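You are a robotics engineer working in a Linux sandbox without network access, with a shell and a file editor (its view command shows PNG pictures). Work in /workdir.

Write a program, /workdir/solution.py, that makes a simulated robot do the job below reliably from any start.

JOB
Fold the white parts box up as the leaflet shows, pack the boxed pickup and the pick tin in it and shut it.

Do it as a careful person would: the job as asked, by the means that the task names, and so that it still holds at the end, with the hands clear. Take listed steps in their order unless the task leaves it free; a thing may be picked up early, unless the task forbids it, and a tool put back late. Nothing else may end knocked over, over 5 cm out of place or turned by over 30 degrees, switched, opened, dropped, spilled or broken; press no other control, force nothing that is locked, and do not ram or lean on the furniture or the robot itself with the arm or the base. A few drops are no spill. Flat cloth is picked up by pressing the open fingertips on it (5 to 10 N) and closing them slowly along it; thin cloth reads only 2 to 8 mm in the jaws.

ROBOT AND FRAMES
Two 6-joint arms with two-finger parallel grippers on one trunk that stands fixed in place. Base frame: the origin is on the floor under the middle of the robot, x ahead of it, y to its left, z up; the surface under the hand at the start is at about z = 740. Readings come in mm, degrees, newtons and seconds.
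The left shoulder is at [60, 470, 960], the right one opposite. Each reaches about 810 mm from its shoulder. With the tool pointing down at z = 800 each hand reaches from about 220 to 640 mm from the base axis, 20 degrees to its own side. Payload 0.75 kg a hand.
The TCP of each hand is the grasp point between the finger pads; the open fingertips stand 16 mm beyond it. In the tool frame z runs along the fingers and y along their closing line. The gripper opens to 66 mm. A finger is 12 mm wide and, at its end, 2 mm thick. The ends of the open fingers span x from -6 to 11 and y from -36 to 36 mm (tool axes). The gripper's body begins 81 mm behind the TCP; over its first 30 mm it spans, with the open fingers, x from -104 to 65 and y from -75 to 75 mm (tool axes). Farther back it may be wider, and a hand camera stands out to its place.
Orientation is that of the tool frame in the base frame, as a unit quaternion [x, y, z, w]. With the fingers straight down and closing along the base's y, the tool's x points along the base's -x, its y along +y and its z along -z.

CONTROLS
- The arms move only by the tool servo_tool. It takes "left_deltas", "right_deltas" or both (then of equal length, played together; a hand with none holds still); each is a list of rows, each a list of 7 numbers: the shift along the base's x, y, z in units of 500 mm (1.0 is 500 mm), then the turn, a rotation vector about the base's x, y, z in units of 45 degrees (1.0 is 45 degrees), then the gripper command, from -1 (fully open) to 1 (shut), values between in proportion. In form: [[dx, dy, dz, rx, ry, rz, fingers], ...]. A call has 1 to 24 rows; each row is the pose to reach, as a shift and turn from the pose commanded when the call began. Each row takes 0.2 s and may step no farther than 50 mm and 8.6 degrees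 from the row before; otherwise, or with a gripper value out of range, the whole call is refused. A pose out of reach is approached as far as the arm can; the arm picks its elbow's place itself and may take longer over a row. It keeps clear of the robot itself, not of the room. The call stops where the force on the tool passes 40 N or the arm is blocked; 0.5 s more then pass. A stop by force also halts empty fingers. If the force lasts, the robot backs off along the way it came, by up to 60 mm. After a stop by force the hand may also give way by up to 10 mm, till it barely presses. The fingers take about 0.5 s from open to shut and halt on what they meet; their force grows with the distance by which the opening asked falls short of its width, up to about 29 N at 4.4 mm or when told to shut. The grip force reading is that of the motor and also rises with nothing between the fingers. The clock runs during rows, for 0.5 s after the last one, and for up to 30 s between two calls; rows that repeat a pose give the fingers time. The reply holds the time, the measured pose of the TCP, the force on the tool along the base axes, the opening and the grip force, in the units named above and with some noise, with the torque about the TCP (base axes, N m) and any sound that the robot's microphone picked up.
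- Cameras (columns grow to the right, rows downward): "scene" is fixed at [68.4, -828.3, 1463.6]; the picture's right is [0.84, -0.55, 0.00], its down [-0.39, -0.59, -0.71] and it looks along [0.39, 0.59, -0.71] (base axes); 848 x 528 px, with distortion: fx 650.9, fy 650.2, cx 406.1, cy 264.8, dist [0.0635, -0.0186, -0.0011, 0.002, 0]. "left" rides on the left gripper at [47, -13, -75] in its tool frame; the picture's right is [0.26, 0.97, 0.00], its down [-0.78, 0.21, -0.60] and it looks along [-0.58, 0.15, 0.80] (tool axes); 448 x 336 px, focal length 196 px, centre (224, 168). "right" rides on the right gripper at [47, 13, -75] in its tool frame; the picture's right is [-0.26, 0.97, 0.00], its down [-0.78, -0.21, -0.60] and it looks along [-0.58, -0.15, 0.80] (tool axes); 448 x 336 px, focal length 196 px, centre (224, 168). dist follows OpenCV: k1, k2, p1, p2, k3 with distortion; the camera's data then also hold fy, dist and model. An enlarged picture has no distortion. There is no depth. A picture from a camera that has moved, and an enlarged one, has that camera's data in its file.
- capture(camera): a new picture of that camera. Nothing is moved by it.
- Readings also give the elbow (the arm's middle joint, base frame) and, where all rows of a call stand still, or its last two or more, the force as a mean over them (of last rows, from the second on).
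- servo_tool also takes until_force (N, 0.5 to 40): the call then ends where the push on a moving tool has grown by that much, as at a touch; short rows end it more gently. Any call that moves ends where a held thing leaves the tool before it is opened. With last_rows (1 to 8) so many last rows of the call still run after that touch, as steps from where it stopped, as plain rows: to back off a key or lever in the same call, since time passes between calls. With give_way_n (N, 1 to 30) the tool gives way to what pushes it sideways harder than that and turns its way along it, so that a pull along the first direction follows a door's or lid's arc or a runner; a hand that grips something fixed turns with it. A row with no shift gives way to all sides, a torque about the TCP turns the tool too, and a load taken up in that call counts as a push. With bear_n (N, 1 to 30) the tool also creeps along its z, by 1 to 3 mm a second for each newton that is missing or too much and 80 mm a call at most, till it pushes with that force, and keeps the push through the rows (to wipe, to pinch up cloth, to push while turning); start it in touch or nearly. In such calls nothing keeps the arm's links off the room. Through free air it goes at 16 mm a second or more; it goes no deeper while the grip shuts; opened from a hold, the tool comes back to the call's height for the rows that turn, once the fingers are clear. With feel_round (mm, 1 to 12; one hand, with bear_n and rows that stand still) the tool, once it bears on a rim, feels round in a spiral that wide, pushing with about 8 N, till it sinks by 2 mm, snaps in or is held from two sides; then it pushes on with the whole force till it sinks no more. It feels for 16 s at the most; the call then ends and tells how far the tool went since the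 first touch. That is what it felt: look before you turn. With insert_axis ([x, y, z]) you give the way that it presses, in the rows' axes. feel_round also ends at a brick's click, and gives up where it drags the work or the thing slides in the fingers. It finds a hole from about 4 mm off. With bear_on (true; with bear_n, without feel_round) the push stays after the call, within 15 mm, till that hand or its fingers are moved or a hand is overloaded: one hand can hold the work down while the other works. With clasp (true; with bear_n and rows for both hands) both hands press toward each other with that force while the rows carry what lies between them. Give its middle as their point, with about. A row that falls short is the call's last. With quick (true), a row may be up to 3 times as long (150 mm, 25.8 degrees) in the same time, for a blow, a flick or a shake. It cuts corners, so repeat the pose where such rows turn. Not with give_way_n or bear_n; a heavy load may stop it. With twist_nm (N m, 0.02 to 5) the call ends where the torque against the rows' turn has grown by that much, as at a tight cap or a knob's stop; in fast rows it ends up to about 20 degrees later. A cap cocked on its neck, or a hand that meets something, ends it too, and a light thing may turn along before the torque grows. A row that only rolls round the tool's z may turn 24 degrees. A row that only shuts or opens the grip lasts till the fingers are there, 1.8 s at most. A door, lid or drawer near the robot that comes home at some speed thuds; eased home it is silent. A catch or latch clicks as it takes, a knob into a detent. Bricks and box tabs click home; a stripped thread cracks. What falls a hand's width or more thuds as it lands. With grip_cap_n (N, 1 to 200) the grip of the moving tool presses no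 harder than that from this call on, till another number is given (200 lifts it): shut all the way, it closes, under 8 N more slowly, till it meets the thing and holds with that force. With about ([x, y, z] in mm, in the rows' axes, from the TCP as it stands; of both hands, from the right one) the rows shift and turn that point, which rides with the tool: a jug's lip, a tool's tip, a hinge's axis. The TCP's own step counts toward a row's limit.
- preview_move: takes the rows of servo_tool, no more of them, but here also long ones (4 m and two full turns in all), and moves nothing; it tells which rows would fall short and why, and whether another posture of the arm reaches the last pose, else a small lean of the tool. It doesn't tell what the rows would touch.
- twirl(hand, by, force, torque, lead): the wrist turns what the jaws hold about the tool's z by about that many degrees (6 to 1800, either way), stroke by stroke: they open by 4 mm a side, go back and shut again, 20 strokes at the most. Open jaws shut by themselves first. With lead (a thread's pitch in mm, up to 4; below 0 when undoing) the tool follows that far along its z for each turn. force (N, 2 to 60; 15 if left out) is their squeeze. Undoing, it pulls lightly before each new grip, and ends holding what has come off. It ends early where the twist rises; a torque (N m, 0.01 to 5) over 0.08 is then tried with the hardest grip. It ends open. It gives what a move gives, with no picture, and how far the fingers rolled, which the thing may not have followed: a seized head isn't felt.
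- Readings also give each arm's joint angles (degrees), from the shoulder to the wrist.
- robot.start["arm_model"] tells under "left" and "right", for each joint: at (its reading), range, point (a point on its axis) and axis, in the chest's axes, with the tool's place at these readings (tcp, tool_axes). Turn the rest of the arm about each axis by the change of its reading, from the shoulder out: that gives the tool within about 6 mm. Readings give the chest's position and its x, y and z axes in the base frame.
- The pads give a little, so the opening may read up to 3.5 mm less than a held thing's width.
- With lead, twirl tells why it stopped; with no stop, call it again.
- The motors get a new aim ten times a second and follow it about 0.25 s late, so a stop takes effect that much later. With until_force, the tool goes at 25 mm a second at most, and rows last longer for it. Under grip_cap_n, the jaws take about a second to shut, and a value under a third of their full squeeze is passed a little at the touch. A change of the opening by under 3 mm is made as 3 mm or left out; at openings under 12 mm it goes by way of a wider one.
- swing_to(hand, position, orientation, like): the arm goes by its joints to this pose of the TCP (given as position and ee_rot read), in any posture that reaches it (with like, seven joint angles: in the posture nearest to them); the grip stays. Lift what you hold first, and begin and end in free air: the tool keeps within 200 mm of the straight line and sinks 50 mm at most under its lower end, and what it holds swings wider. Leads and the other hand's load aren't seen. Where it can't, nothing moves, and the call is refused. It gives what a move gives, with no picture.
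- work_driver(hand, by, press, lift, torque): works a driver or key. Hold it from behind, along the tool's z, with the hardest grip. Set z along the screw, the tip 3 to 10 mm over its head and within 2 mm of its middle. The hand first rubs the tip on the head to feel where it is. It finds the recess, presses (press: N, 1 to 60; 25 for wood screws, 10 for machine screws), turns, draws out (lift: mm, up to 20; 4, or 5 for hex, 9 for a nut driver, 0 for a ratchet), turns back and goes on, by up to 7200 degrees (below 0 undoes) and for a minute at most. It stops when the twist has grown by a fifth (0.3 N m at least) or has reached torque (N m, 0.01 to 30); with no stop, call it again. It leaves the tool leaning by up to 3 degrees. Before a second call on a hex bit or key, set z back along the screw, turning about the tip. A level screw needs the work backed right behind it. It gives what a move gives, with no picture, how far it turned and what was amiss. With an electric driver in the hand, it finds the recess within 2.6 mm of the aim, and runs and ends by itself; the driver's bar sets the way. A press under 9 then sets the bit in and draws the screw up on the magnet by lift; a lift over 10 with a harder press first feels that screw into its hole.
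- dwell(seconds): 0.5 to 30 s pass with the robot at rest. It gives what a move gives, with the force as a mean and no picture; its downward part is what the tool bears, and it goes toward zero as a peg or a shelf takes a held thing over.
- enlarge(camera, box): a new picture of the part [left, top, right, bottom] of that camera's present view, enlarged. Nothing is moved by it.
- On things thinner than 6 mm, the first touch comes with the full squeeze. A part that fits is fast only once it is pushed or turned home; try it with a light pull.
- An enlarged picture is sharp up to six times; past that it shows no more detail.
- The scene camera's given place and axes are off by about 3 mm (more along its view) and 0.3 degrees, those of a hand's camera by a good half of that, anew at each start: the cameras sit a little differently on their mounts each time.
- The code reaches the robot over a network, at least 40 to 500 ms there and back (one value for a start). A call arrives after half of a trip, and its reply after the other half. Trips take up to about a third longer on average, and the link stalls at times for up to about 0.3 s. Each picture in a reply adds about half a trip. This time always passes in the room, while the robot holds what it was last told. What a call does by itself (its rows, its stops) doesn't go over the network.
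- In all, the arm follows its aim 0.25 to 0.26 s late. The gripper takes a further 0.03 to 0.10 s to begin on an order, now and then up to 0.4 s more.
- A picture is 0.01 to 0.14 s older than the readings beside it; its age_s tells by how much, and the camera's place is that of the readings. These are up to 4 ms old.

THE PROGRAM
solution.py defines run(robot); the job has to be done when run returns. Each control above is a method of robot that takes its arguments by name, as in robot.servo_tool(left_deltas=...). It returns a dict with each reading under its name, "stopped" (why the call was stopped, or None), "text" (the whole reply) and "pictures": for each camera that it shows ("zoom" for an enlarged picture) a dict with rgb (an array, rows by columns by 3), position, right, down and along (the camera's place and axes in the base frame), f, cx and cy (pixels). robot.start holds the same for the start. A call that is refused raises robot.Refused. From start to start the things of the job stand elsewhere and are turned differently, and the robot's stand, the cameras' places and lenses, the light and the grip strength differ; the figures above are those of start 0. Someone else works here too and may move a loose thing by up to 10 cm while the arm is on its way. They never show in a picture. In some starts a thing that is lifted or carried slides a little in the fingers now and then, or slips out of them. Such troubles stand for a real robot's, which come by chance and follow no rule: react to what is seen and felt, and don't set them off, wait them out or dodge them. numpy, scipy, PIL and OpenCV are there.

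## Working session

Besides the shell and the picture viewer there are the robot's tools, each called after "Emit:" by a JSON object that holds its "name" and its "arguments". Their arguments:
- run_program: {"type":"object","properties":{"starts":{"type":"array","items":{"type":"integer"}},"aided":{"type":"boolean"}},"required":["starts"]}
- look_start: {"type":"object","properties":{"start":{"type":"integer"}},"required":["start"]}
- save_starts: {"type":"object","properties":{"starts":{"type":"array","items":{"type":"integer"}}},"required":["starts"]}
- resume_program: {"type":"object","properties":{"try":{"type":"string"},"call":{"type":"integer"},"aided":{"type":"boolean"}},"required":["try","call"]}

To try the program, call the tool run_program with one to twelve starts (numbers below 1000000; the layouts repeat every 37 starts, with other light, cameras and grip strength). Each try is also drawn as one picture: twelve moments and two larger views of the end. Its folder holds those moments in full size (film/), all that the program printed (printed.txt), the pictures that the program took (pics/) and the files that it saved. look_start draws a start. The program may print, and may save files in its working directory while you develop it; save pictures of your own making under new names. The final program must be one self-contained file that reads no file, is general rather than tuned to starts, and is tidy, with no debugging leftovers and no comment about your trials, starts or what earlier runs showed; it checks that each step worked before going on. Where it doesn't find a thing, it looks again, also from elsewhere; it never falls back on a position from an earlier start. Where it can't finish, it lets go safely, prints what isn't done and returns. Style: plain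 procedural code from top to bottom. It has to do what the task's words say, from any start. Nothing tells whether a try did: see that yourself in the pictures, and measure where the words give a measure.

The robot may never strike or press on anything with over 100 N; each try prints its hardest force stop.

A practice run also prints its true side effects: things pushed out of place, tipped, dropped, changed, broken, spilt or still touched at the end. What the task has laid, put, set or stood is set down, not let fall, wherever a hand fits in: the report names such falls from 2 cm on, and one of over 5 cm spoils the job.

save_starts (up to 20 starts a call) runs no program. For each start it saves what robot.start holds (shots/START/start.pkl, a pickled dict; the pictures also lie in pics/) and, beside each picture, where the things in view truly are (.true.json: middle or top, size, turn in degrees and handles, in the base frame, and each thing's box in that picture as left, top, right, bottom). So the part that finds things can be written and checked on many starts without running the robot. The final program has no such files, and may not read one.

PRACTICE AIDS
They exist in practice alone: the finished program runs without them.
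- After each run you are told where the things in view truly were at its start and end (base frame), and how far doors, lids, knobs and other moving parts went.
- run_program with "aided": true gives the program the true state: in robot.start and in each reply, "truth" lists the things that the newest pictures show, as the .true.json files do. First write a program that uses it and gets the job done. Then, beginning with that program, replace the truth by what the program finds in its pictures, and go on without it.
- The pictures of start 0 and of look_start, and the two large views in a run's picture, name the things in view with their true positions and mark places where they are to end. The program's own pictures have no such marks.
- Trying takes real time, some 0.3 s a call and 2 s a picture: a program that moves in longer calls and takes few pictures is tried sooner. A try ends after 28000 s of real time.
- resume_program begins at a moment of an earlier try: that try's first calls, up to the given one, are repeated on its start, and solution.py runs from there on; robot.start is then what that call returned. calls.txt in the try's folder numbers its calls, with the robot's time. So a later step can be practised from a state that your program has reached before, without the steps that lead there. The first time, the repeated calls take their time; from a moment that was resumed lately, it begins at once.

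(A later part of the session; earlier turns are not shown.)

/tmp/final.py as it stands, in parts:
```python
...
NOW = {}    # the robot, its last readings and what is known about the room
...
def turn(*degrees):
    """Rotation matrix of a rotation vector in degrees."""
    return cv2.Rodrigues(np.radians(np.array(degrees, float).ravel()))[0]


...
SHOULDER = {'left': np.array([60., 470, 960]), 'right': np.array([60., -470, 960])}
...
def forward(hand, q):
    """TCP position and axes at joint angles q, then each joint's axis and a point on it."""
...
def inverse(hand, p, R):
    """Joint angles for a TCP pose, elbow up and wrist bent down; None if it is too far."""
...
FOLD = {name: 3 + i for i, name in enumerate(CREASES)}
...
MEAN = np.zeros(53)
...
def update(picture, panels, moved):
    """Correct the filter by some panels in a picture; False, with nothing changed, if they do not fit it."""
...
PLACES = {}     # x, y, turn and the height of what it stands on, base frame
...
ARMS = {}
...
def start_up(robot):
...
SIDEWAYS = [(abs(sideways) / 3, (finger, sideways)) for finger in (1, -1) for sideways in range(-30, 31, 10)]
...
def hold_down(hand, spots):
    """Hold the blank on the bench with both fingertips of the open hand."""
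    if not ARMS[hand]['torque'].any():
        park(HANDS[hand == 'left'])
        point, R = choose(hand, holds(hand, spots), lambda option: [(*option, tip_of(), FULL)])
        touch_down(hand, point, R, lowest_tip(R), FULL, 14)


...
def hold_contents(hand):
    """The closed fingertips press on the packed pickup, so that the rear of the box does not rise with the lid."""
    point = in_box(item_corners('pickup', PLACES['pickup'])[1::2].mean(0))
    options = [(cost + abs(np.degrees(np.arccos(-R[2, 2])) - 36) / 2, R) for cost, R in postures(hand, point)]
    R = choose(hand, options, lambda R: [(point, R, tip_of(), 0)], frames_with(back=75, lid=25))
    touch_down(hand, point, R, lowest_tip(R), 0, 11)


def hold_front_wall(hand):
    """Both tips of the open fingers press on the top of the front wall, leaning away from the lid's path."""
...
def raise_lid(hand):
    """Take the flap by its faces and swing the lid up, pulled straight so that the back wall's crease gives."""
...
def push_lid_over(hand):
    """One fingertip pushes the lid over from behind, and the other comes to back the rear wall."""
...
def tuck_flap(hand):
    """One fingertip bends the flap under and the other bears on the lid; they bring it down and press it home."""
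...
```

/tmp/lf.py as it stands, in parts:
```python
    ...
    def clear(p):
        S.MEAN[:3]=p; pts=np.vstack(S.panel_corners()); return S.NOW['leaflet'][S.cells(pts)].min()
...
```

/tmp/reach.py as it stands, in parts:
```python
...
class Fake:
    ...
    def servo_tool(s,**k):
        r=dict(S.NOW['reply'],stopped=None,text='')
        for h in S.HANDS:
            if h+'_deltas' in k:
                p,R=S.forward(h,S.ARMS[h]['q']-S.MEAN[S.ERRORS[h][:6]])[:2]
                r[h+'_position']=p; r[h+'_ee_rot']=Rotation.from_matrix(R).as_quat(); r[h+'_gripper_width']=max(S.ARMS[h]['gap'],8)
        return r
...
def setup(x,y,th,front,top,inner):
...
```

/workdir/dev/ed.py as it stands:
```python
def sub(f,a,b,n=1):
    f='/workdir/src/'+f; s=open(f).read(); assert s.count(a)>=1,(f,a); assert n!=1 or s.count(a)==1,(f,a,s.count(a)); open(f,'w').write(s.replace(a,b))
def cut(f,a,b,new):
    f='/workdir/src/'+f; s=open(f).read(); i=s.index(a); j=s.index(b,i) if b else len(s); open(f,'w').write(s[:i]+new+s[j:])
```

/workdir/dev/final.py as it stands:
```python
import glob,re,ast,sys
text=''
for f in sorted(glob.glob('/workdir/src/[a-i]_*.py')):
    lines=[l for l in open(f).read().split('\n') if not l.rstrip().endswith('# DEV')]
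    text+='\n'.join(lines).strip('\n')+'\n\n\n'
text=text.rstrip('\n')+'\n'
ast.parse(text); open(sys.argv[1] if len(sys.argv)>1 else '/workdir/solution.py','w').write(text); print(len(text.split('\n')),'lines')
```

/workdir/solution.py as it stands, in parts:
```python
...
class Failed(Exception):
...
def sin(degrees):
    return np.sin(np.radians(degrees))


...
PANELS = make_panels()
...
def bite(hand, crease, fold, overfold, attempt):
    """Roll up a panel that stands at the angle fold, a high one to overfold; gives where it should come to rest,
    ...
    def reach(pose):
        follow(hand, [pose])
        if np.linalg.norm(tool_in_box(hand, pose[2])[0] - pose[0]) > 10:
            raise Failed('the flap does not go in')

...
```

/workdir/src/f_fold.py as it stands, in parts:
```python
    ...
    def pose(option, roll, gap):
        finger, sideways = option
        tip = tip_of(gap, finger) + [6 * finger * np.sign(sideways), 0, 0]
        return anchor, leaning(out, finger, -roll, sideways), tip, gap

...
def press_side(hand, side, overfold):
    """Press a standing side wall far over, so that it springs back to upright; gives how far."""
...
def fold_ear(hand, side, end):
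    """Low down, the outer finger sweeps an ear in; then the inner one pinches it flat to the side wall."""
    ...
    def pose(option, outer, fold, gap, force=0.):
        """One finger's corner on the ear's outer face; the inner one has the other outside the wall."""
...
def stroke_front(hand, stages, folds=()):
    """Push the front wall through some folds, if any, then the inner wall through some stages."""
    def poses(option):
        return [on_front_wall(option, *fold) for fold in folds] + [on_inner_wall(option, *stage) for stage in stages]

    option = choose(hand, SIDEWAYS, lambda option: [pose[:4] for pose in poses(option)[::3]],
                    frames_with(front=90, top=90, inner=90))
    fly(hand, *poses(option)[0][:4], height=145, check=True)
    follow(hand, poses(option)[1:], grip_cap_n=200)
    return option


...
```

```bash
cd /workdir && nproc && sed -n 1256,1421p solution.py && sed -n 1760,1938p solution.py
```

```text
2
def bite(hand, crease, fold, overfold, attempt):
    """Roll up a panel that stands at the angle fold, a high one to overfold; gives where it should come to rest,
    and whether it stayed in the jaws. The hand dips toward an edge that lies flat, differently at each attempt."""
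    hinge, out, width, dip = PINCHES[crease]
    out = np.r_[out, 0.]
    reach, depth = width * cos(fold) + HALF_CARD * sin(fold), max(0, width * sin(fold) - 3)
    spare = 5 if fold < 55 else 9
    inset = np.clip(FULL - spare - reach, 5, 12 if fold < 10 else 45)
    most = min(42, np.degrees(np.arctan2(27, inset)))
    anchor = np.r_[hinge, 2 * HALF_CARD] - inset * out
    gap = min(FULL, inset + reach + spare)

    def sticking(roll):
        """The panel's angle while its edge stays on the finger where it was taken."""
        return roll + np.degrees(np.arcsin(min(.95, (depth + inset * sin(roll)) / width)))

    def span(roll, fold):
        """The opening at which the outer finger holds the panel at an angle."""
        if fold - roll < 90:
            return width * cos(fold - roll) + HALF_CARD * sin(fold - roll) + inset * cos(roll) - 3 * sin(roll)
        return (HALF_CARD + inset * sin(fold) + 3.3 * cos(fold)) / sin(fold - roll)

    def pose(option, roll, gap):
        finger, sideways = option
        tip = tip_of(gap, finger) + [6 * finger * np.sign(sideways), 0, 0]
        return anchor, leaning(out, finger, -roll, sideways), tip, gap

    def steps(stages, squeeze):
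        return {hand: [step_at(hand, *pose(option, roll, gap)[:3], max(0, gap - squeeze), (roll / 14 - 17) * UP)
                       for roll, gap in stages]}

    rolling = [(roll, span(roll, sticking(roll))) for roll in np.linspace(0, most, 18)]
    while -width * cos(overfold) > inset - 2 + (width * sin(overfold) - HALF_CARD) * sin(most) / cos(most):
        overfold -= 1
    closing = [(most, gap) for gap in np.linspace(rolling[-1][1], span(most, overfold), 9)[1:]] if fold > 32 else []
    option = choose(hand, SIDEWAYS, lambda option: [pose(option, *stage) for stage in [(0, gap)] + rolling[5::4] + closing[-1:]],
                    least=-4 * (crease == 'near wing'))
    tilt = np.interp(fold, [2, 10], [-dip + (0, .8, -.7)[attempt % 3], 0])
    touch_down(hand, *pose(option, tilt, gap), 17)
    if not closing:
        play(steps([(tilt, inset + reach)], FULL), grip_cap_n=10.5)
        play(steps(rolling if fold < 12 else rolling[1::2], FULL))
    elif play(steps([(0, inset + reach)] + rolling[1::2], 2), grip_cap_n=10):
        play(steps(closing, 2), grip_cap_n=18)
    tip, held = pose(option, 0, FULL)[2], opening(hand) > 30
    for _ in range(3):
        gap = min(FULL, opening(hand) + 2)
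        anchor, R = tool_in_box(hand, pose(option, 0, gap)[2])
        plan = [step_at(hand, anchor, R, pose(option, 0, gap)[2], gap, -5 * UP)
                for gap in np.linspace(gap, FULL, 2 + int((FULL - gap) / 7))[1:]]
        plan = line(hand, anchor + 3 * UP, R, tip, FULL, after=plan + plan[-1:])
        away = above(hand, anchor - 45 * R[:, 2] + 45 * UP, R, tip, 0)
        if play({hand: line(hand, away, R, tip, FULL, pace=20, after=plan)}):
            break
    return max(fold, .6 * (overfold if closing else sticking(most)) - 6), held


def fold_up(hand, crease, goal, overfold, y):
    """Bite after bite, till the panel rests at the goal's angle or higher."""
    for attempt in itertools.count():
        if angle(crease) >= goal:
            return
        if attempt == 10:
            raise Failed(f'the {crease} does not stay up')
        bring_to(y, crease)
        fold = angle(crease)
        rest, _ = bite(hand, crease, fold, overfold, attempt)
        ears = {ear: (-26, angle(ear), 4) for ear in carried_by(crease)[1:] if rest > 60}
        measure(hand, **{crease: (max(fold - 15, -2), rest, min(rest + 14, 97))}, **ears)


def curl_inner_wall():
    """Two good bites bend the inner wall up far enough for a fingertip to get under it."""
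    good = 0
    for attempt in itertools.count():
        fold = angle('top') + angle('inner')
        if fold >= 13:
            return
        if attempt == 5:
            raise Failed('the inner wall does not come up')
        bring_to(FRONT_WORK)
        good += bite('left', 'top', fold, 100, attempt)[1]
        expect(FOLD['top'], 4 if fold < 4 else 9, .5)
        measure('left', inner=(-10, angle('top'), 56))
        if good > 1 and angle('top') + angle('inner') < 16:     # so small a fold is hard to see
            expect([FOLD['top'], FOLD['inner']], 9, 1)


# ---------------------------------------------------------------- folding with both hands

def on_side_wall(side, v, R, fold, force=0., off=0.):
    """Closed fingertips on a side wall's outer face, near its edge, or some mm farther out."""
    inward = np.array([-1. if side == 'far' else 1., 0, 0])
    along, across = sin(fold) * UP - cos(fold) * inward, sin(fold) * inward + cos(fold) * UP
    return [0, v, HALF_CARD] - (86.5 + off) * inward + 43 * along - HALF_CARD * across, R, tip_of(), 0, force * across


def press_side(hand, side, overfold):
    """Press a standing side wall far over, so that it springs back to upright; gives how far."""
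    pose = partial(on_side_wall, side, -15)
    start = min(52, angle(side + ' side') - 18), 0, 12 * (side == 'far')
    options = [(abs(lean) / 3 + abs(back) / 3, turn(lean, 0, 0) @ turn(0, back, 0) @ turn(0, 0, yaw) @ DOWN)
               for lean in (0, 12, 24) for back in (0, -12) for yaw in (90, -90)]
    R = choose(hand, options, lambda R: [pose(R, *start)[:4], pose(R, 170)[:4]])
    fly(hand, *pose(R, *start)[:4], check=True)
    play({hand: through(hand, [pose(R, *stage) for stage in ((70, 0), (90, .5), (110, 1.5), (130, 2.5), (145, 4))])})
    for force in range(5, 27, 2):
        free = play({hand: through(hand, [pose(R, overfold + 2, force)])})
        u, _, z = tool_in_box(hand, tip_of())[0]
        fold = 183 - np.degrees(np.arctan2(z - HALF_CARD, 86.5 - abs(u)))
        if not free or fold > overfold - .7:
            break
    play({hand: through(hand, [pose(R, *stage) for stage in ((150, 2), (130, 1), (110, 0), (90, 0), (65, 0))])})
    play({hand: rise(hand, 95)})
    measure(hand, **{side + ' side': (68, 89, 98)}, **{f'{side} {end} ear': (-44, -26, 0) for end in ('front', 'back')})
    if doubt(side + ' side') > 2.5:
        raise Failed(f'the {side} side is not seen standing')
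    return fold


def square_sides(hand):
    """Nudge the side walls upright; ears that lean out with them would jam the inner wall."""
    options = [(lean / 3, turn(-lean, 0, 0) @ turn(0, 0, yaw) @ DOWN) for lean in (0, 12, 24) for yaw in (90, -90)]
    for side in ('far', 'near'):
        margin, R = easiest(hand, options, lambda R: [on_side_wall(side, 45, R, fold)[:4] for fold in (64, 90)])
        if margin > 0:
            fly(hand, *on_side_wall(side, 45, R, 64)[:4], height=120)
            stages = (78, 0), (88, 1), (89, 1.5), (89, 1.5), (78, 0), (64, 0)
            if play({hand: through(hand, [on_side_wall(side, 45, R, *stage) for stage in stages], 4)}):
                expect(FOLD[side + ' side'], 90.5, 1)


def fold_ear(hand, side, end):
    """Low down, the outer finger sweeps an ear in; then the inner one pinches it flat to the side wall."""
    s, e = (1 if side == 'far' else -1), (1 if end == 'front' else -1)
    inward, onward = np.array([-s, 0, 0.]), np.array([0, e, 0.])
    ear = f'{side} {end} ear'

    def pose(option, outer, fold, gap, force=0.):
        """One finger's corner on the ear's outer face; the inner one has the other outside the wall."""
        finger, lean = option
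        along, across = sin(fold) * inward + cos(fold) * onward, cos(fold) * inward - sin(fold) * onward
        point = np.array([s * 86.5, e * 79, 9.5 + 15 * sin(lean)]) + 44 * along - HALF_CARD * across
        gap += 0 if outer else 44 * sin(fold)
        R = leaning(inward, finger, -4 if outer else 4, s * e * lean)
        tip = tip_of(gap, finger if outer else -finger) - [6 * np.sign(onward @ R[:, 0]), 0, 0]
        return point, R, tip, gap, force * across

    sweep = [(True, min(angle(ear), -28) - 24, 44), (True, 0, 36, .5)] + [(True, fold, 30, 1.2) for fold in range(20, 101, 20)]
    sweep += [(True, fold, 30) for fold in (80, 55, 30)]
    pinch = [(False, max(angle(ear), 50) - 25, 17)] + [(False, fold, 9, 1) for fold in (60, 80, 100)]
    pinch += [(False, 120, 6), (False, 140, 4), (False, 158, 2), (False, 175, 0), (False, 176, 0), (False, 177, 0)]
    pinch += [(False, 150, 8), (False, 120, 12), (False, 95, 14), (False, 70, 15)]
    stroke = sweep if angle(ear) < 42 else pinch
    options = [(abs(lean - 20) / 2, (finger, lean)) for finger in (1, -1) for lean in (12, 20, 28)]
    option = choose(hand, options, lambda option: [pose(option, *stage)[:4] for stage in stroke[::3]])
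    fly(hand, *pose(option, *stroke[0])[:4], height=80, check=True)
    for first in range(1, len(stroke), 3):
        for _ in range(2):
            if play({hand: through(hand, [pose(option, *stage) for stage in stroke[first:first + 3]])}, grip_cap_n=15):
                break
            if first > 6:
                break
    play({hand: rise(hand, 95)})
    wall = {side + ' side': (78, angle(side + ' side'), 94)}
    measure(hand, **wall, **{ear: (-36, 53, 70) if stroke is sweep else (30, 95, 104)})

# ---------------------------------------------------------------- shutting the lid

def hold_contents(hand):
    """The closed fingertips press on the packed pickup, so that the rear of the box does not rise with the lid."""
    point = in_box(item_corners('pickup', PLACES['pickup'])[1::2].mean(0))
    options = [(cost + abs(np.degrees(np.arccos(-R[2, 2])) - 36) / 2, R) for cost, R in postures(hand, point)]
    R = choose(hand, options, lambda R: [(point, R, tip_of(), 0)], frames_with(back=75, lid=25))
    touch_down(hand, point, R, lowest_tip(R), 0, 11)


def hold_front_wall(hand):
    """The ends of the open fingers press on the outer edge of the front wall, leaning away from the lid's path."""
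    point = np.array([0, 80.5, 54.5])
    options = [(abs(lean - 48) / 2, turn(-lean, 0, 0) @ turn(0, 0, yaw) @ DOWN) for lean in (42, 48, 54) for yaw in (90, -90)]
    R = choose(hand, options, lambda R: [(point, R, tip_of(), FULL)], frames_with(back=90, lid=56))
    for _ in range(3):
        touch_down(hand, point, R, lowest_tip(R), FULL, 11)
        follow(hand, [(point, R, lowest_tip(R), FULL, -14 * UP - 2.5 * FRONTWARD)])
        _, forward_by, height = tool_in_box(hand, lowest_tip(R))[0]
        if forward_by > 76.5 and height > 45:
            return
        lift_off(hand)
    raise Failed(f'the {hand} hand slips off the front wall')


def raise_lid(hand):
    """Take the flap by its faces and swing the lid up, pulled straight so that the back wall's crease gives."""
    now = np.array([angle('back'), angle('lid'), angle('flap')])
    goal = np.array([min(74, 137 - now[2]), 10, now[2] - 12])

    def pose(option, part, gap, pull=0., away=0.):
        back, lid, flap = now + part * (goal - now)
        frames = frames_with(back=back, lid=lid, flap=flap)
        axes, shift = frames['flap']
        R = leaning(-FRONTWARD, option[0], 90 - back - lid - flap, option[1])
        return axes @ [0, -303 - away, 0] + shift, R, tip_of(), gap, -pull * frames['lid'][0][:, 1]

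    option = choose(hand, SIDEWAYS, lambda option: [pose(option, part, 30)[:4] for part in (0, .25, .5, .75, 1)])
    fly(hand, *pose(option, 0, 36, 0, 40)[:4], check=True)
    follow(hand, [pose(option, 0, 36, 0, 12), pose(option, 0, 28), pose(option, 0, 0)], grip_cap_n=14)
    if play({hand: through(hand, [pose(option, part, 0, 3) for part in np.r_[1:8, 6:2:-1] / 7], 10)}):
        play({hand: through(hand, [pose(option, 3 / 7, 44)], 10)})
    point, R = tool_in_box(hand, tip_of())
    play({hand: line(hand, above(hand, point - 70 * R[:, 2], R, tip_of(), 0), R, tip_of(), 44, pace=14)})
    measure(hand, back=(-2, 32, 56), lid=(-8, 0, max(28, now[1])), flap=(20, now[2] - 3, now[2] + 8))


def push_lid_over(hand):
    """One fingertip pushes the lid over from behind, and the other comes to back the rear wall."""
    def pose(option, back, lid, along, force=0., off=0.):
        axes, shift = frames_with(back=back, lid=lid)['lid']
        point = axes @ [0, -134 - along, -HALF_CARD] + shift - off * FRONTWARD
        across, up = point[1] + 83.1, point[2] - 30
        if back < 90:
            lean, gap = 52, np.interp(back, [45, 75], [0, FULL]) * (along > 20)
        else:
            lean, gap = min(55, np.degrees(np.arctan2(up, across))), min(FULL, np.hypot(up, across))
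        return point, leaning(-FRONTWARD, option[0], lean, option[1]), tip_of(gap, option[0]), gap, force * axes[:, 2]

    now = angle('back'), angle('lid')
    stages = [(35, 18, 124, .5), (50, 22, 115, .7), (64, 25, 90, 1), (78, 28, 62, 1.3), (90, 32, 46, 2), (90, 44, 42, 2)]
    stages = [stage for stage in stages if sum(stage[:2]) > sum(now) + 10]
    if now[0] < 80 and now[1] > 30:      # bent any further, the lid would set its wings on the ears: push at its crease
        stages = [(back, now[1], 4, 3) for back in (60, 70, 80, 89) if back > now[0]] + [(90, now[1], 18, 1)]
    stages.append((90, max(56, now[1]), 42, 2))
    along = min(128, stages[0][2] + 10)
    stages = [(*now, along, 0, 45), (*now, along, 0, 10)] + stages
    option = choose(hand, SIDEWAYS, lambda option: [pose(option, *stage)[:4] for stage in stages[::2] + stages[-1:]],
                    frames_with(back=90, lid=90))
    fly(hand, *pose(option, *stages[0])[:4], height=150)
    follow(hand, [pose(option, *stage) for stage in stages[1:]])
    point, _, tip = pose(option, *stages[-1])[:3]
    reached = tool_in_box(hand, tip)[0]
    if np.linalg.norm(reached - point) > 15 or reached[2] > point[2] + 8:
        raise Failed('the lid does not go over')
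    expect([FOLD['back'], FOLD['lid']], [90.5, 92 - np.degrees(np.arctan2(reached[2] - 53.9, reached[1] + 81.6))], 1.5)


def tuck_flap(hand):
    """One fingertip bends the flap under and the other bears on the lid; they bring it down and press it home."""
    def tuck(option, lid, flap, along, force=0., off=0., wide=False):
        frames = frames_with(back=90, lid=lid, flap=flap)
        axes, shift = frames['flap']
        point = axes @ [0, -287 - along, -HALF_CARD - off] + shift
        corner = axes @ [0, -287, 0] + shift - point
        across, top = unit([0, -1, 1]), -frames['lid'][0][:, 2]
        gap = 46 if wide else max(corner @ across + 3, (corner @ top + 2.5) / (across @ top))
        return point, leaning(FRONTWARD, option[0], 45, option[1]), tip_of(gap, -option[0]), gap, force * axes[:, 2]

    def press(option, lid, lean, gap, force=0.):
        axes, shift = frames_with(back=90, lid=lid)['lid']
        point = axes @ [0, -270, -HALF_CARD] + shift
        return point, leaning(FRONTWARD, option[0], lean, option[1]), tip_of(gap, option[0]), gap, force * axes[:, 2]

    def reach(pose):
        follow(hand, [pose])
        if np.linalg.norm(tool_in_box(hand, pose[2])[0] - pose[0]) > 10:
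            raise Failed('the flap does not go in')

    option = choose(hand, SIDEWAYS, lambda option: [tuck(option, 54, 110, 28)[:4], tuck(option, 82, 110, 15)[:4],
                                                    press(option, 90, 10, FULL)[:4]], least=-8)
    lift_off(hand)
    point, R = tuck(option, 54, angle('flap'), 28, 0, 25, True)[:2]
    way = [(115, 78, tool_in_box(hand, tip_of())[1]), (150, 95, R), (140, point[2] + 10, R)]
    glide(hand, through(hand, [(np.array([0., v, z]), axes, tip_of(), 0, NO_PUSH) for v, z, axes in way], 14))
    if not look([close_up(), photo(hand)], 6) or angle('back') + angle('lid') < 133:
        raise Failed('the lid does not go over')
    lid, fold = angle('back') + angle('lid') - 89, angle('flap')
    follow(hand, [tuck(option, lid, fold, 28, 0, 25, True)])
    follow(hand, [tuck(option, lid, flap, 28, 2, 0, True) for flap in np.linspace(fold, 111, 4)[1:]])
    follow(hand, [tuck(option, lid, 111, 28, 2), tuck(option, max(62, lid), 110, 27, 2)])
    for _ in range(4):      # the box slides back till the other hand bears it
        before = MEAN[:2].copy()
        reach(tuck(option, 67, 110, 26, 2))
        expect([FOLD['back'], FOLD['lid'], FOLD['flap']], [88, 69, 105], [2, 4, 8])
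        look([close_up(), photo(hand)], 6, {'lid': (60, 76), 'flap': (76, 124)})
        if np.linalg.norm(MEAN[:2] - before) < 3:
            break
    for lid, along in ((71, 25), (76, 21), (82, 15)):
        reach(tuck(option, lid, 110, along, 2))
    way = [press(option, *stage) for stage in ((81, 25, 28), (81, 10, 32), (82, 10, FULL), (86, 10, FULL, 2), (90, 10, FULL, 4))]
    follow(hand, way)
    expect([FOLD['back'], FOLD['lid'], FOLD['flap']], [88, 93, 87], 1.5)
    NOW['tucked'] = tool_in_box(hand, way[-1][2])[0][2] < 54      # only with its flap inside does the lid sink between the walls


def contents_show():
    """Whether the colours of the packed things show from over the box."""
    origin, axes = box_pose()
    picture = view_from('left', np.array([-30., 100, 210])) or view_from('left', np.array([-60., 140, 210]))
    if not picture:
        raise Failed('the left hand cannot look at the lid')
    park('left')
    region = np.zeros(picture['grey'].shape, np.uint8)
    corners = origin + np.array([(-100, -100, 20), (100, -100, 20), (100, 110, 20), (-100, 110, 20)]) @ axes.T
    cv2.fillConvexPoly(region, np.int32(project(picture, corners)), 1)
    return any((coloured(picture, ITEMS[item][0], .1) & region).sum() > 300 for item in ITEMS)


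def lid_is_slack():
    """Whether the back wall still lies, or its crease is less broken than the lid's, which would then take all the fold."""
    return angle('back') < max(12, min(angle('lid') - 5, 22))


def close_lid():
    if lid_is_slack():
        hold_contents('left')
        for _ in range(3):
            if lid_is_slack():
                raise_lid('right')
        lift_off('left')
    if lid_is_slack():
        raise Failed('the lid does not come up')
    hold_front_wall('left')
    NOW['tucked'] = False
    try:
        push_lid_over('right')
        tuck_flap('left')
    except Failed as trouble:
        print(f'closing the lid: {trouble}')
    let_go()


def shut():
    """Close the lid, and see that it does not spring open again."""
    if angle('back') + angle('lid') < 12:
        bring_to(LID_WORK)
    if angle('back') + angle('lid') < 172:
        close_lid()
    if contents_show():
        expect([FOLD['back'], FOLD['lid']], [44, 22], 5)
        raise Failed('the lid does not stay shut')
    if not NOW['tucked']:
        raise Failed('the lid is down, but its flap is not tucked in')


# ---------------------------------------------------------------- the job
```

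```bash
cd /workdir && cat > /tmp/mc.py <<'E'
import sys
exec(open('/tmp/reach.py').read().split("if __name__")[0])
from collections import Counter
from multiprocessing import Pool
picked=[]
ch=S.choose
def choose(hand,options,*a,**k):
    o=ch(hand,options,*a,**k)
    if options is S.SIDEWAYS: picked.append(o)
    return o
S.choose=choose
def one(i):
    g=np.random.default_rng(i)
    place=np.array([g.choice([392,392,392,348]),-35,0])+g.uniform(-1,1,3)*[12,20,6]
    out=[]
    for name,fn,now in (('raise',S.raise_front,(0,8,30)),('break',S.break_wall_top,(44,13,33)),('roll1',S.roll_front,(42,40,10)),('roll2',S.roll_front,(50,55,45)),('lock',S.lock_front,(90,80,99))):
        picked.clear()
        try: setup(*place,*now); fn('left'); r='ok'
        except S.Failed as e: r=str(e)
        out.append((name,r,picked[0] if picked else None))
    return place,out
with Pool(4) as p: res=p.map(one,range(100))
pickle.dump(res,open(sys.argv[2],'wb'))
for k,v in sorted(Counter((n,r,str(o)) for _,out in res for n,r,o in out).items()): print(v,k)
E
export OMP_NUM_THREADS=1 OPENBLAS_NUM_THREADS=1; time timeout 280 python3 /tmp/mc.py solution.py /tmp/old.pkl
```

```text
52 ('break', 'ok', '(-1, 0)')
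27 ('break', 'ok', '(-1, 10)')
13 ('break', 'ok', '(1, -20)')
8 ('break', 'ok', '(1, 0)')
100 ('lock', 'ok', 'None')
14 ('raise', 'ok', '(-1, 0)')
73 ('raise', 'ok', '(-1, 10)')
9 ('raise', 'ok', '(-1, 20)')
4 ('raise', 'ok', '(1, 0)')
12 ('roll1', 'ok', '(-1, 0)')
52 ('roll1', 'ok', '(-1, 10)')
10 ('roll1', 'ok', '(-1, 20)')
26 ('roll1', 'the left hand cannot reach its work', '(1, 10)')
10 ('roll2', 'ok', '(-1, 0)')
90 ('roll2', 'ok', '(-1, 10)')
real	0m37.548s
user	1m12.606s
sys	0m0.103s
```

```bash
cd /workdir && python3 - <<'E'
exec(open('/workdir/dev/ed.py').read())
sub('f_fold.py',"""    option = choose(hand, SIDEWAYS, lambda option: [pose[:4] for pose in poses(option)[::3]],
""","""    option = choose(hand, SIDEWAYS, lambda option: [pose[:4] for pose in poses(option)[::3] + poses(option)[-1:]],
""")
E
python3 dev/final.py /tmp/cand.py; diff /tmp/cand.py solution.py
cat > /tmp/mc2.py <<'E'
import sys
exec(open('/tmp/reach.py').read().split("if __name__")[0])
from collections import Counter
from multiprocessing import Pool
picked=[]
ea=S.easiest
def easiest(hand,options,*a,**k):
    m,o=ea(hand,options,*a,**k)
    if isinstance(o,tuple) and np.ndim(o[0])==0: picked.append((o,m))
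    return m,o
S.easiest=easiest
S.look=lambda *a,**k:True; S.photo=lambda *a,**k:None; S.close_up=lambda:None; S.doubt=lambda *a:0
def base(place,folds):
    S.start_up(Fake())
    S.MEAN[:3]=place; S.MEAN[3:17]=0
    for c,a in folds.items(): S.MEAN[S.FOLD[c]]=a
    for h in S.HANDS:
        spin=S.turn(0,0,20*np.sign(S.SHOULDER[h][1]))
        q=S.inverse(h,S.SHOULDER[h]+spin@[240,0,-10],spin@S.DOWN); S.ARMS[h].update(parked=q,q=q)
        S.ARMS[h]['command']=S.forward(h,q)[:2]
    S.NOW['reply']=Fake().servo_tool(left_deltas=1,right_deltas=1)
sides={'far side':90,'near side':90}
ears={f'{s} {e} ear':90 for s in S.SIDES for e in ('front','back')}
tray={**sides,**ears,'front':90,'top':90,'inner':90}
lidp={'far wing':92,'near wing':92,'flap':55}
def front(fn):
    def f(): S.hold_down('right',[(0,-50),(0,-110)]); fn('left')
    return f
def ear(side,end):
    hand,holder=('right','left') if end=='back' else ('left','right')
    def f(): S.hold_down(holder,[(0,v*np.sign(S.SHOULDER[holder][1])) for v in (60,110)]); S.fold_ear(hand,side,end)
    return f
def press(side):
    def f(): S.hold_down('left',[(0,160),(0,110)]); S.press_side('right',side,157)
    return f
def lid():
    S.hold_front_wall('left'); S.push_lid_over('right'); S.tuck_flap('left')
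def lid0():
    S.PLACES['pickup']=np.r_[S.MEAN[0]+20,S.MEAN[1]+20,0,S.BENCH+3]
    S.hold_contents('left'); S.raise_lid('right')
CASES={'roll':[('roll1',-35,{**sides,**ears,'front':42,'top':40,'inner':10},front(S.roll_front)),
 ('roll1b',-35,{**sides,**ears,'front':50,'top':28,'inner':20},front(S.roll_front)),
 ('roll2',-35,{**sides,**ears,'front':50,'top':55,'inner':45},front(S.roll_front)),
 ('raise',-35,{**sides,**ears,'front':0,'top':9,'inner':15},front(S.raise_front))],
'rest':[(f'{s} {e} {a}',-95 if e=='back' else -35,{**sides,f'{s} {e} ear':a},ear(s,e)) for s in S.SIDES for e in ('front','back') for a in (-26,53)]
 +[('press '+s,-95,{s+' side':70},press(s)) for s in S.SIDES]
 +[('lid',-55,{**tray,**lidp,'back':32,'lid':2},lid),('lid0',-55,{**tray,**lidp},lid0)]}[sys.argv[2]]
def one(i):
    g=np.random.default_rng(i); off=g.uniform(-1,1,3)*[12,20,6]; x=g.choice([392,392,392,348])
    out=[]
    for name,y,folds,fn in CASES:
        picked.clear(); place=np.array([392 if 'near' in name else x,y,0])+off
        try: base(place,folds); fn(); r='ok'
        except S.Failed as e: r=str(e)
        out.append((name,r,str([o for o,_ in picked]),min([m for _,m in picked],default=99),place))
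    return out
with Pool(2) as p: res=sum(p.map(one,range(int(sys.argv[3]))),[])
for k,v in sorted(Counter(r[:3] for r in res).items()):
    own=[r for r in res if r[:3]==k]
    print(v,k,'least margin %.0f'%min(r[3] for r in own), [r[4] for r in own[:3]] if k[1]!='ok' else '')
E
export OMP_NUM_THREADS=1 OPENBLAS_NUM_THREADS=1; timeout 200 python3 /tmp/mc2.py /tmp/cand.py roll 100; timeout 250 python3 /tmp/mc2.py /tmp/cand.py rest 50
```

```text
2107 lines
1451c1451
<     option = choose(hand, SIDEWAYS, lambda option: [pose[:4] for pose in poses(option)[::3] + poses(option)[-1:]],
---
>     option = choose(hand, SIDEWAYS, lambda option: [pose[:4] for pose in poses(option)[::3]],
18 ('raise', 'ok', '[(-1, 0)]') least margin 22 
63 ('raise', 'ok', '[(-1, 10)]') least margin 22 
8 ('raise', 'ok', '[(-1, 20)]') least margin 25 
8 ('raise', 'ok', '[(1, 0)]') least margin 25 
3 ('raise', 'ok', '[(1, 10)]') least margin 25 
13 ('roll1', 'ok', '[(-1, 0)]') least margin 11 
87 ('roll1', 'ok', '[(-1, 10)]') least margin 13 
13 ('roll1b', 'ok', '[(-1, 0)]') least margin 11 
87 ('roll1b', 'ok', '[(-1, 10)]') least margin 13 
13 ('roll2', 'ok', '[(-1, 0)]') least margin 11 
87 ('roll2', 'ok', '[(-1, 10)]') least margin 15 
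3 ('far back -26', 'ok', '[(-1, 20)]') least margin 24 
47 ('far back -26', 'ok', '[(1, 20)]') least margin 25 
3 ('far back 53', 'ok', '[(-1, 20)]') least margin 21 
3 ('far back 53', 'ok', '[(1, 12)]') least margin 22 
44 ('far back 53', 'ok', '[(1, 20)]') least margin 21 
15 ('far front -26', 'ok', '[(-1, 20)]') least margin 21 
14 ('far front -26', 'ok', '[(-1, 28)]') least margin 13 
21 ('far front -26', 'ok', '[(1, 20)]') least margin 25 
26 ('far front 53', 'ok', '[(-1, 20)]') least margin 21 
21 ('far front 53', 'ok', '[(-1, 28)]') least margin 11 
3 ('far front 53', 'ok', '[(1, 20)]') least margin 22 
35 ('lid', 'ok', '[(1, -10), (-1, 10)]') least margin 12 
2 ('lid', 'ok', '[(1, -20), (-1, 10)]') least margin 12 
13 ('lid', 'ok', '[(1, 0), (-1, 10)]') least margin 12 
3 ('lid0', 'ok', '[(1, 0)]') least margin 19 
47 ('lid0', 'ok', '[(1, 10)]') least margin 11 
21 ('near back -26', 'ok', '[(-1, 12)]') least margin 8 
8 ('near back -26', 'ok', '[(-1, 20)]') least margin 6 
18 ('near back -26', 'ok', '[(-1, 28)]') least margin 7 
3 ('near back -26', 'ok', '[(1, 20)]') least margin 9 
4 ('near back 53', 'ok', '[(-1, 12)]') least margin 19 
35 ('near back 53', 'ok', '[(-1, 20)]') least margin 14 
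11 ('near back 53', 'ok', '[(1, 20)]') least margin 14 
24 ('near front -26', 'ok', '[(-1, 12)]') least margin 15 
2 ('near front -26', 'ok', '[(-1, 20)]') least margin 10 
24 ('near front -26', 'ok', '[(1, 12)]') least margin 18 
16 ('near front 53', 'ok', '[(-1, 20)]') least margin 21 
19 ('near front 53', 'ok', '[(1, 12)]') least margin 25 
15 ('near front 53', 'ok', '[(1, 20)]') least margin 21 
50 ('press far', 'ok', '[]') least margin 99 
50 ('press near', 'ok', '[]') least margin 99 
```

```bash
cd /workdir && python3 - <<'E'
s=open('/tmp/mc2.py').read()
s=s.replace("CASES={","""def bt(hand,crease,fold,over):
    return lambda: S.bite(hand,crease,fold,over,0)
CASES={'bites':[(f'{c} {a}',y,{**f,c:a},bt(h,c,a,o)) for h,c,y,f,o,aa in (('right','far side',-95,{},147,(0,25,45)),('right','near side',-95,{},147,(0,25,45)),('left','top',-35,{**sides,**ears},100,(0,8)),('right','far wing',-35,tray,168,(0,25,45,75)),('right','near wing',-35,tray,168,(0,25,45,75)),('right','flap',-35,{**tray,'far wing':92,'near wing':92},100,(0,25,40))) for a in aa],
""")
s=s.replace("place=np.array([392 if 'near' in name else x,y,0])+off","place=np.array([392 if 'near' in name else x,y,0])+off; place[0]=max(place[0],380+np.mean(S.PANELS[name.rsplit(' ',1)[0]][3],0)[1]*S.sin(place[2])) if 'near' in name else place[0]")
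s=s.replace("r[:3] for r in res","r[:2] for r in res").replace("r[:3]==k","r[:2]==k")
open('/tmp/mc3.py','w').write(s)
E
export OMP_NUM_THREADS=1 OPENBLAS_NUM_THREADS=1; timeout 250 python3 /tmp/mc3.py /tmp/cand.py bites 40; cp /tmp/cand.py solution.py; cp solution.py bak/final_1542.py; python3 /tmp/lint.py
```

```text
40 ('far side 0', 'ok') least margin 8 
40 ('far side 25', 'ok') least margin 10 
40 ('far side 45', 'ok') least margin 13 
40 ('far wing 0', 'ok') least margin 17 
40 ('far wing 25', 'ok') least margin 16 
40 ('far wing 45', 'ok') least margin 13 
40 ('far wing 75', 'ok') least margin 18 
40 ('flap 0', 'ok') least margin 22 
40 ('flap 25', 'ok') least margin 22 
40 ('flap 40', 'ok') least margin 22 
40 ('near side 0', 'ok') least margin 15 
40 ('near side 25', 'ok') least margin 19 
40 ('near side 45', 'ok') least margin 16 
40 ('near wing 0', 'ok') least margin 20 
40 ('near wing 25', 'ok') least margin 22 
40 ('near wing 45', 'ok') least margin 22 
40 ('near wing 75', 'ok') least margin 22 
40 ('top 0', 'ok') least margin 10 
40 ('top 8', 'ok') least margin 10 
undefined {'least_squares', 'contextlib', 'partial', 'cv2', 'itertools', 'trouble', 'Rotation', 'np'}
unused ['run']
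130
[]
```

Emit:
{"name": "run_program", "arguments": {"starts": [241,244,247,250,253,256,259,262,265,268,271,274], "aided": false}}

```text
start 241: the program ran to its end; ended at 1922 s after 888 calls; force stops 0; side effects: none; picture: runs/082_start241/film.png
truly, at the start (base frame, mm): white parts box middle [463.0, -67.0, 741.0], turned 174.0 degrees; boxed pickup middle [417.0, 208.0, 750.0], turned -131.0 degrees; white parts box inside top [463.0, -69.0, 743.0], turned 174.0 degrees; pick tin middle [347.0, 106.0, 749.0], turned -173.0 degrees; white parts box right front ear middle [363.0, 51.0, 741.0], turned to -0.0 degrees (shut 90.0, open 0.0); white parts box inner wall middle [480.0, 96.0, 741.0], turned to -0.0 degrees (shut 90.0, open 0.0); white parts box wall top middle [477.0, 68.0, 741.0], turned to -0.0 degrees (shut 90.0, open 0.0); white parts box right back ear middle [341.0, -163.0, 741.0], turned to 0.0 degrees (shut 90.0, open 0.0); green power lead middle [390.0, 421.0, 743.0]; white parts box front wall middle [474.0, 39.0, 741.0], turned to 0.0 degrees (shut 90.0, open 0.0); white parts box right side middle [352.0, -56.0, 741.0], turned to 0.0 degrees (shut 90.0, open 0.0); white parts box right lid wing middle [341.0, -269.0, 741.0], turned to 0.0 degrees (shut 90.0, open 0.0); white parts box back wall middle [453.0, -174.0, 741.0], turned to 0.0 degrees (shut 90.0, open 0.0); green power plug middle [483.0, 452.0, 745.0], turned -90.0 degrees; white parts box lid middle [443.0, -276.0, 741.0], turned to 0.0 degrees (shut 90.0, open 0.0); white parts box left front ear middle [586.0, 29.0, 741.0], turned to -0.0 degrees (shut 90.0, open 0.0)
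truly, at the end (base frame, mm): white parts box middle [396.0, -48.0, 741.0], turned -179.0 degrees; white parts box inside top [396.0, -50.0, 743.0], turned -179.0 degrees; bush nut middle [341.0, -555.0, 753.0], turned -90.0 degrees; green power lead middle [390.0, 421.0, 743.0]; bush nut middle [341.0, -597.0, 753.0], turned -90.0 degrees; bush nut middle [341.0, -639.0, 753.0], turned -90.0 degrees; red jack plug middle [473.0, 527.0, 747.0], turned -90.0 degrees; green power plug middle [483.0, 452.0, 745.0], turned -90.0 degrees; peg board middle [324.0, -660.0, 749.0], turned -90.0 degrees; green power plug middle [483.0, 388.0, 745.0], turned -90.0 degrees; white parts box right back ear middle [339.0, -128.0, 767.0], turned to 89.5 degrees (shut 90.0, open 0.0); white parts box back wall middle [397.0, -131.0, 767.0], turned to 87.7 degrees (shut 90.0, open 0.0); machine head middle [326.0, -833.0, 759.0], turned 90.0 degrees
truly, parts that move: white parts box right front ear turns from 90 (shut) to 0 (open) degrees: -0 at the start, -51.5 to 172 on the way, 89.6 at the end; white parts box inner wall turns from 90 (shut) to 0 (open) degrees: -0 at the start, -0.2 to 110.3 on the way, 88.3 at the end; white parts box wall top turns from 90 (shut) to 0 (open) degrees: -0 at the start, -0 to 96.8 on the way, 90.9 at the end; white parts box right back ear turns from 90 (shut) to 0 (open) degrees: 0 at the start, -51.8 to 172 on the way, 89.5 at the end; white parts box front wall turns from 90 (shut) to 0 (open) degrees: 0 at the start, -0.2 to 90.6 on the way, 89.4 at the end; white parts box right side turns from 90 (shut) to 0 (open) degrees: 0 at the start, 0 to 155.5 on the way, 89.7 at the end; white parts box right lid wing turns from 90 (shut) to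 0 (open) degrees: 0 at the start, 0 to 169.4 on the way, 93.9 at the end; white parts box back wall turns from 90 (shut) to 0 (open) degrees: 0 at the start, -0.2 to 90.7 on the way, 87.7 at the end
The box is folded, packed and shut.

start 244: the program ran to its end; ended at 1879 s after 897 calls; force stops 3, the hardest at 41 N; side effects: none; picture: runs/082_start244/film.png
truly, at the start (base frame, mm): white parts box middle [468.0, -185.0, 741.0], turned 179.0 degrees; boxed pickup middle [516.0, 120.0, 750.0], turned -164.0 degrees; white parts box inside top [468.0, -187.0, 743.0], turned 179.0 degrees; pick tin middle [541.0, 231.0, 749.0], turned -120.0 degrees; white parts box right side middle [356.0, -182.0, 741.0], turned to 0.0 degrees (shut 90.0, open 0.0); white parts box right front ear middle [359.0, -75.0, 741.0], turned to 0.0 degrees (shut 90.0, open 0.0); white parts box right back ear middle [353.0, -289.0, 741.0], turned to 0.0 degrees (shut 90.0, open 0.0); red jack plug middle [523.0, 527.0, 747.0], turned -90.0 degrees; white parts box front wall middle [471.0, -78.0, 741.0], turned to -0.0 degrees (shut 90.0, open 0.0); white parts box wall top middle [471.0, -49.0, 741.0], turned to -0.0 degrees (shut 90.0, open 0.0); white parts box back wall middle [465.0, -292.0, 741.0], turned to -0.0 degrees (shut 90.0, open 0.0); white parts box inner wall middle [472.0, -20.0, 741.0], turned to -0.0 degrees (shut 90.0, open 0.0); white parts box right lid wing middle [361.0, -395.0, 741.0], turned to 0.0 degrees (shut 90.0, open 0.0); green power plug middle [533.0, 452.0, 745.0], turned -90.0 degrees; white parts box left side middle [580.0, -188.0, 741.0], turned to 0.0 degrees (shut 90.0, open 0.0); white parts box lid middle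 [462.0, -394.0, 741.0], turned to 0.0 degrees (shut 90.0, open 0.0)
truly, at the end (base frame, mm): white parts box middle [407.0, -46.0, 741.0], turned 173.0 degrees; white parts box inside top [406.0, -47.0, 743.0], turned 173.0 degrees; bush nut middle [391.0, -555.0, 753.0], turned -90.0 degrees; green power lead middle [440.0, 421.0, 743.0]; peg board middle [374.0, -660.0, 749.0], turned -90.0 degrees; red jack plug middle [523.0, 527.0, 747.0], turned -90.0 degrees; green power plug middle [533.0, 452.0, 745.0], turned -90.0 degrees; green power plug middle [533.0, 388.0, 745.0], turned -90.0 degrees; white parts box back wall middle [397.0, -128.0, 767.0], turned to 87.6 degrees (shut 90.0, open 0.0); machine head middle [376.0, -833.0, 759.0], turned 90.0 degrees
truly, parts that move: white parts box right side turns from 90 (shut) to 0 (open) degrees: 0 at the start, 0 to 159.3 on the way, 89.6 at the end; white parts box right front ear turns from 90 (shut) to 0 (open) degrees: 0 at the start, -63.6 to 172 on the way, 89.6 at the end; white parts box right back ear turns from 90 (shut) to 0 (open) degrees: 0 at the start, -63.8 to 172 on the way, 89.5 at the end; white parts box front wall turns from 90 (shut) to 0 (open) degrees: -0 at the start, -0.1 to 90.6 on the way, 89.5 at the end; white parts box wall top turns from 90 (shut) to 0 (open) degrees: -0 at the start, -0.3 to 97.2 on the way, 93.5 at the end; white parts box back wall turns from 90 (shut) to 0 (open) degrees: -0 at the start, -0.5 to 90.6 on the way, 87.6 at the end; white parts box inner wall turns from 90 (shut) to 0 (open) degrees: -0 at the start, -0.1 to 109.6 on the way, 85.7 at the end; white parts box right lid wing turns from 90 (shut) to 0 (open) degrees: 0 at the start, 0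 to 172 on the way, 93.1 at the end
Trying to shut the lid: the right hand cannot reach its work.
The box is folded, packed and shut.

start 247: the program ran to its end; ended at 1668 s after 826 calls; force stops 0; side effects: none; picture: runs/082_start247/film.png
truly, at the start (base frame, mm): white parts box middle [430.0, -174.0, 741.0], turned -179.0 degrees; boxed pickup middle [453.0, 135.0, 750.0], turned 97.0 degrees; white parts box inside top [430.0, -176.0, 743.0], turned -179.0 degrees; pick tin middle [278.0, 24.0, 749.0], turned 30.0 degrees; white parts box inner wall middle [427.0, -10.0, 741.0], turned to -0.0 degrees (shut 90.0, open 0.0); white parts box wall top middle [427.0, -38.0, 741.0], turned to -0.0 degrees (shut 90.0, open 0.0); white parts box right front ear middle [316.0, -69.0, 741.0], turned to -0.0 degrees (shut 90.0, open 0.0); white parts box front wall middle [428.0, -67.0, 741.0], turned to -0.0 degrees (shut 90.0, open 0.0); white parts box right back ear middle [320.0, -283.0, 741.0], turned to 0.0 degrees (shut 90.0, open 0.0); white parts box right side middle [318.0, -177.0, 741.0], turned to -0.0 degrees (shut 90.0, open 0.0); white parts box back wall middle [432.0, -282.0, 741.0], turned to -0.0 degrees (shut 90.0, open 0.0); white parts box right lid wing middle [333.0, -389.0, 741.0], turned to 0.0 degrees (shut 90.0, open 0.0); green power plug middle [433.0, 288.0, 745.0], turned -90.0 degrees; white parts box lid middle [434.0, -384.0, 741.0], turned to 0.0 degrees (shut 90.0, open 0.0); white parts box left front ear middle [540.0, -65.0, 741.0], turned to -0.0 degrees (shut 90.0, open 0.0); green power lead middle [340.0, 321.0, 743.0]
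truly, at the end (base frame, mm): white parts box middle [395.0, -47.0, 741.0], turned 179.0 degrees; white parts box inside top [394.0, -49.0, 743.0], turned 179.0 degrees; red jack plug middle [423.0, 427.0, 747.0], turned -90.0 degrees; green power lead middle [340.0, 321.0, 743.0]; bush nut middle [291.0, -655.0, 753.0], turned -90.0 degrees; green power plug middle [433.0, 352.0, 745.0], turned -90.0 degrees; bush nut middle [291.0, -697.0, 753.0], turned -90.0 degrees; green power plug middle [433.0, 288.0, 745.0], turned -90.0 degrees; bush nut middle [291.0, -739.0, 753.0], turned -90.0 degrees; peg board middle [274.0, -760.0, 749.0], turned -90.0 degrees; white parts box back wall middle [393.0, -129.0, 767.0], turned to 87.7 degrees (shut 90.0, open 0.0)
truly, parts that move: white parts box inner wall turns from 90 (shut) to 0 (open) degrees: -0 at the start, -0.3 to 108.8 on the way, 88.1 at the end; white parts box wall top turns from 90 (shut) to 0 (open) degrees: -0 at the start, -0 to 96.7 on the way, 91.1 at the end; white parts box right front ear turns from 90 (shut) to 0 (open) degrees: -0 at the start, -65.6 to 172 on the way, 89.6 at the end; white parts box front wall turns from 90 (shut) to 0 (open) degrees: -0 at the start, -0.2 to 90.5 on the way, 89.4 at the end; white parts box right back ear turns from 90 (shut) to 0 (open) degrees: 0 at the start, -65.8 to 172 on the way, 89.5 at the end; white parts box right side turns from 90 (shut) to 0 (open) degrees: -0 at the start, -0 to 159.6 on the way, 90.8 at the end; white parts box back wall turns from 90 (shut) to 0 (open) degrees: -0 at the start, -0.7 to 90.6 on the way, 87.7 at the end; white parts box right lid wing turns from 90 (shut) to 0 (open) degrees: 0 at the start, 0 to 172 on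 the way, 90.9 at the end
Trying to turn in the far front ear: the box is not where it was.
The box is folded, packed and shut.

start 250: the program ran to its end; ended at 1842 s after 877 calls; force stops 0; side effects: none; picture: runs/082_start250/film.png
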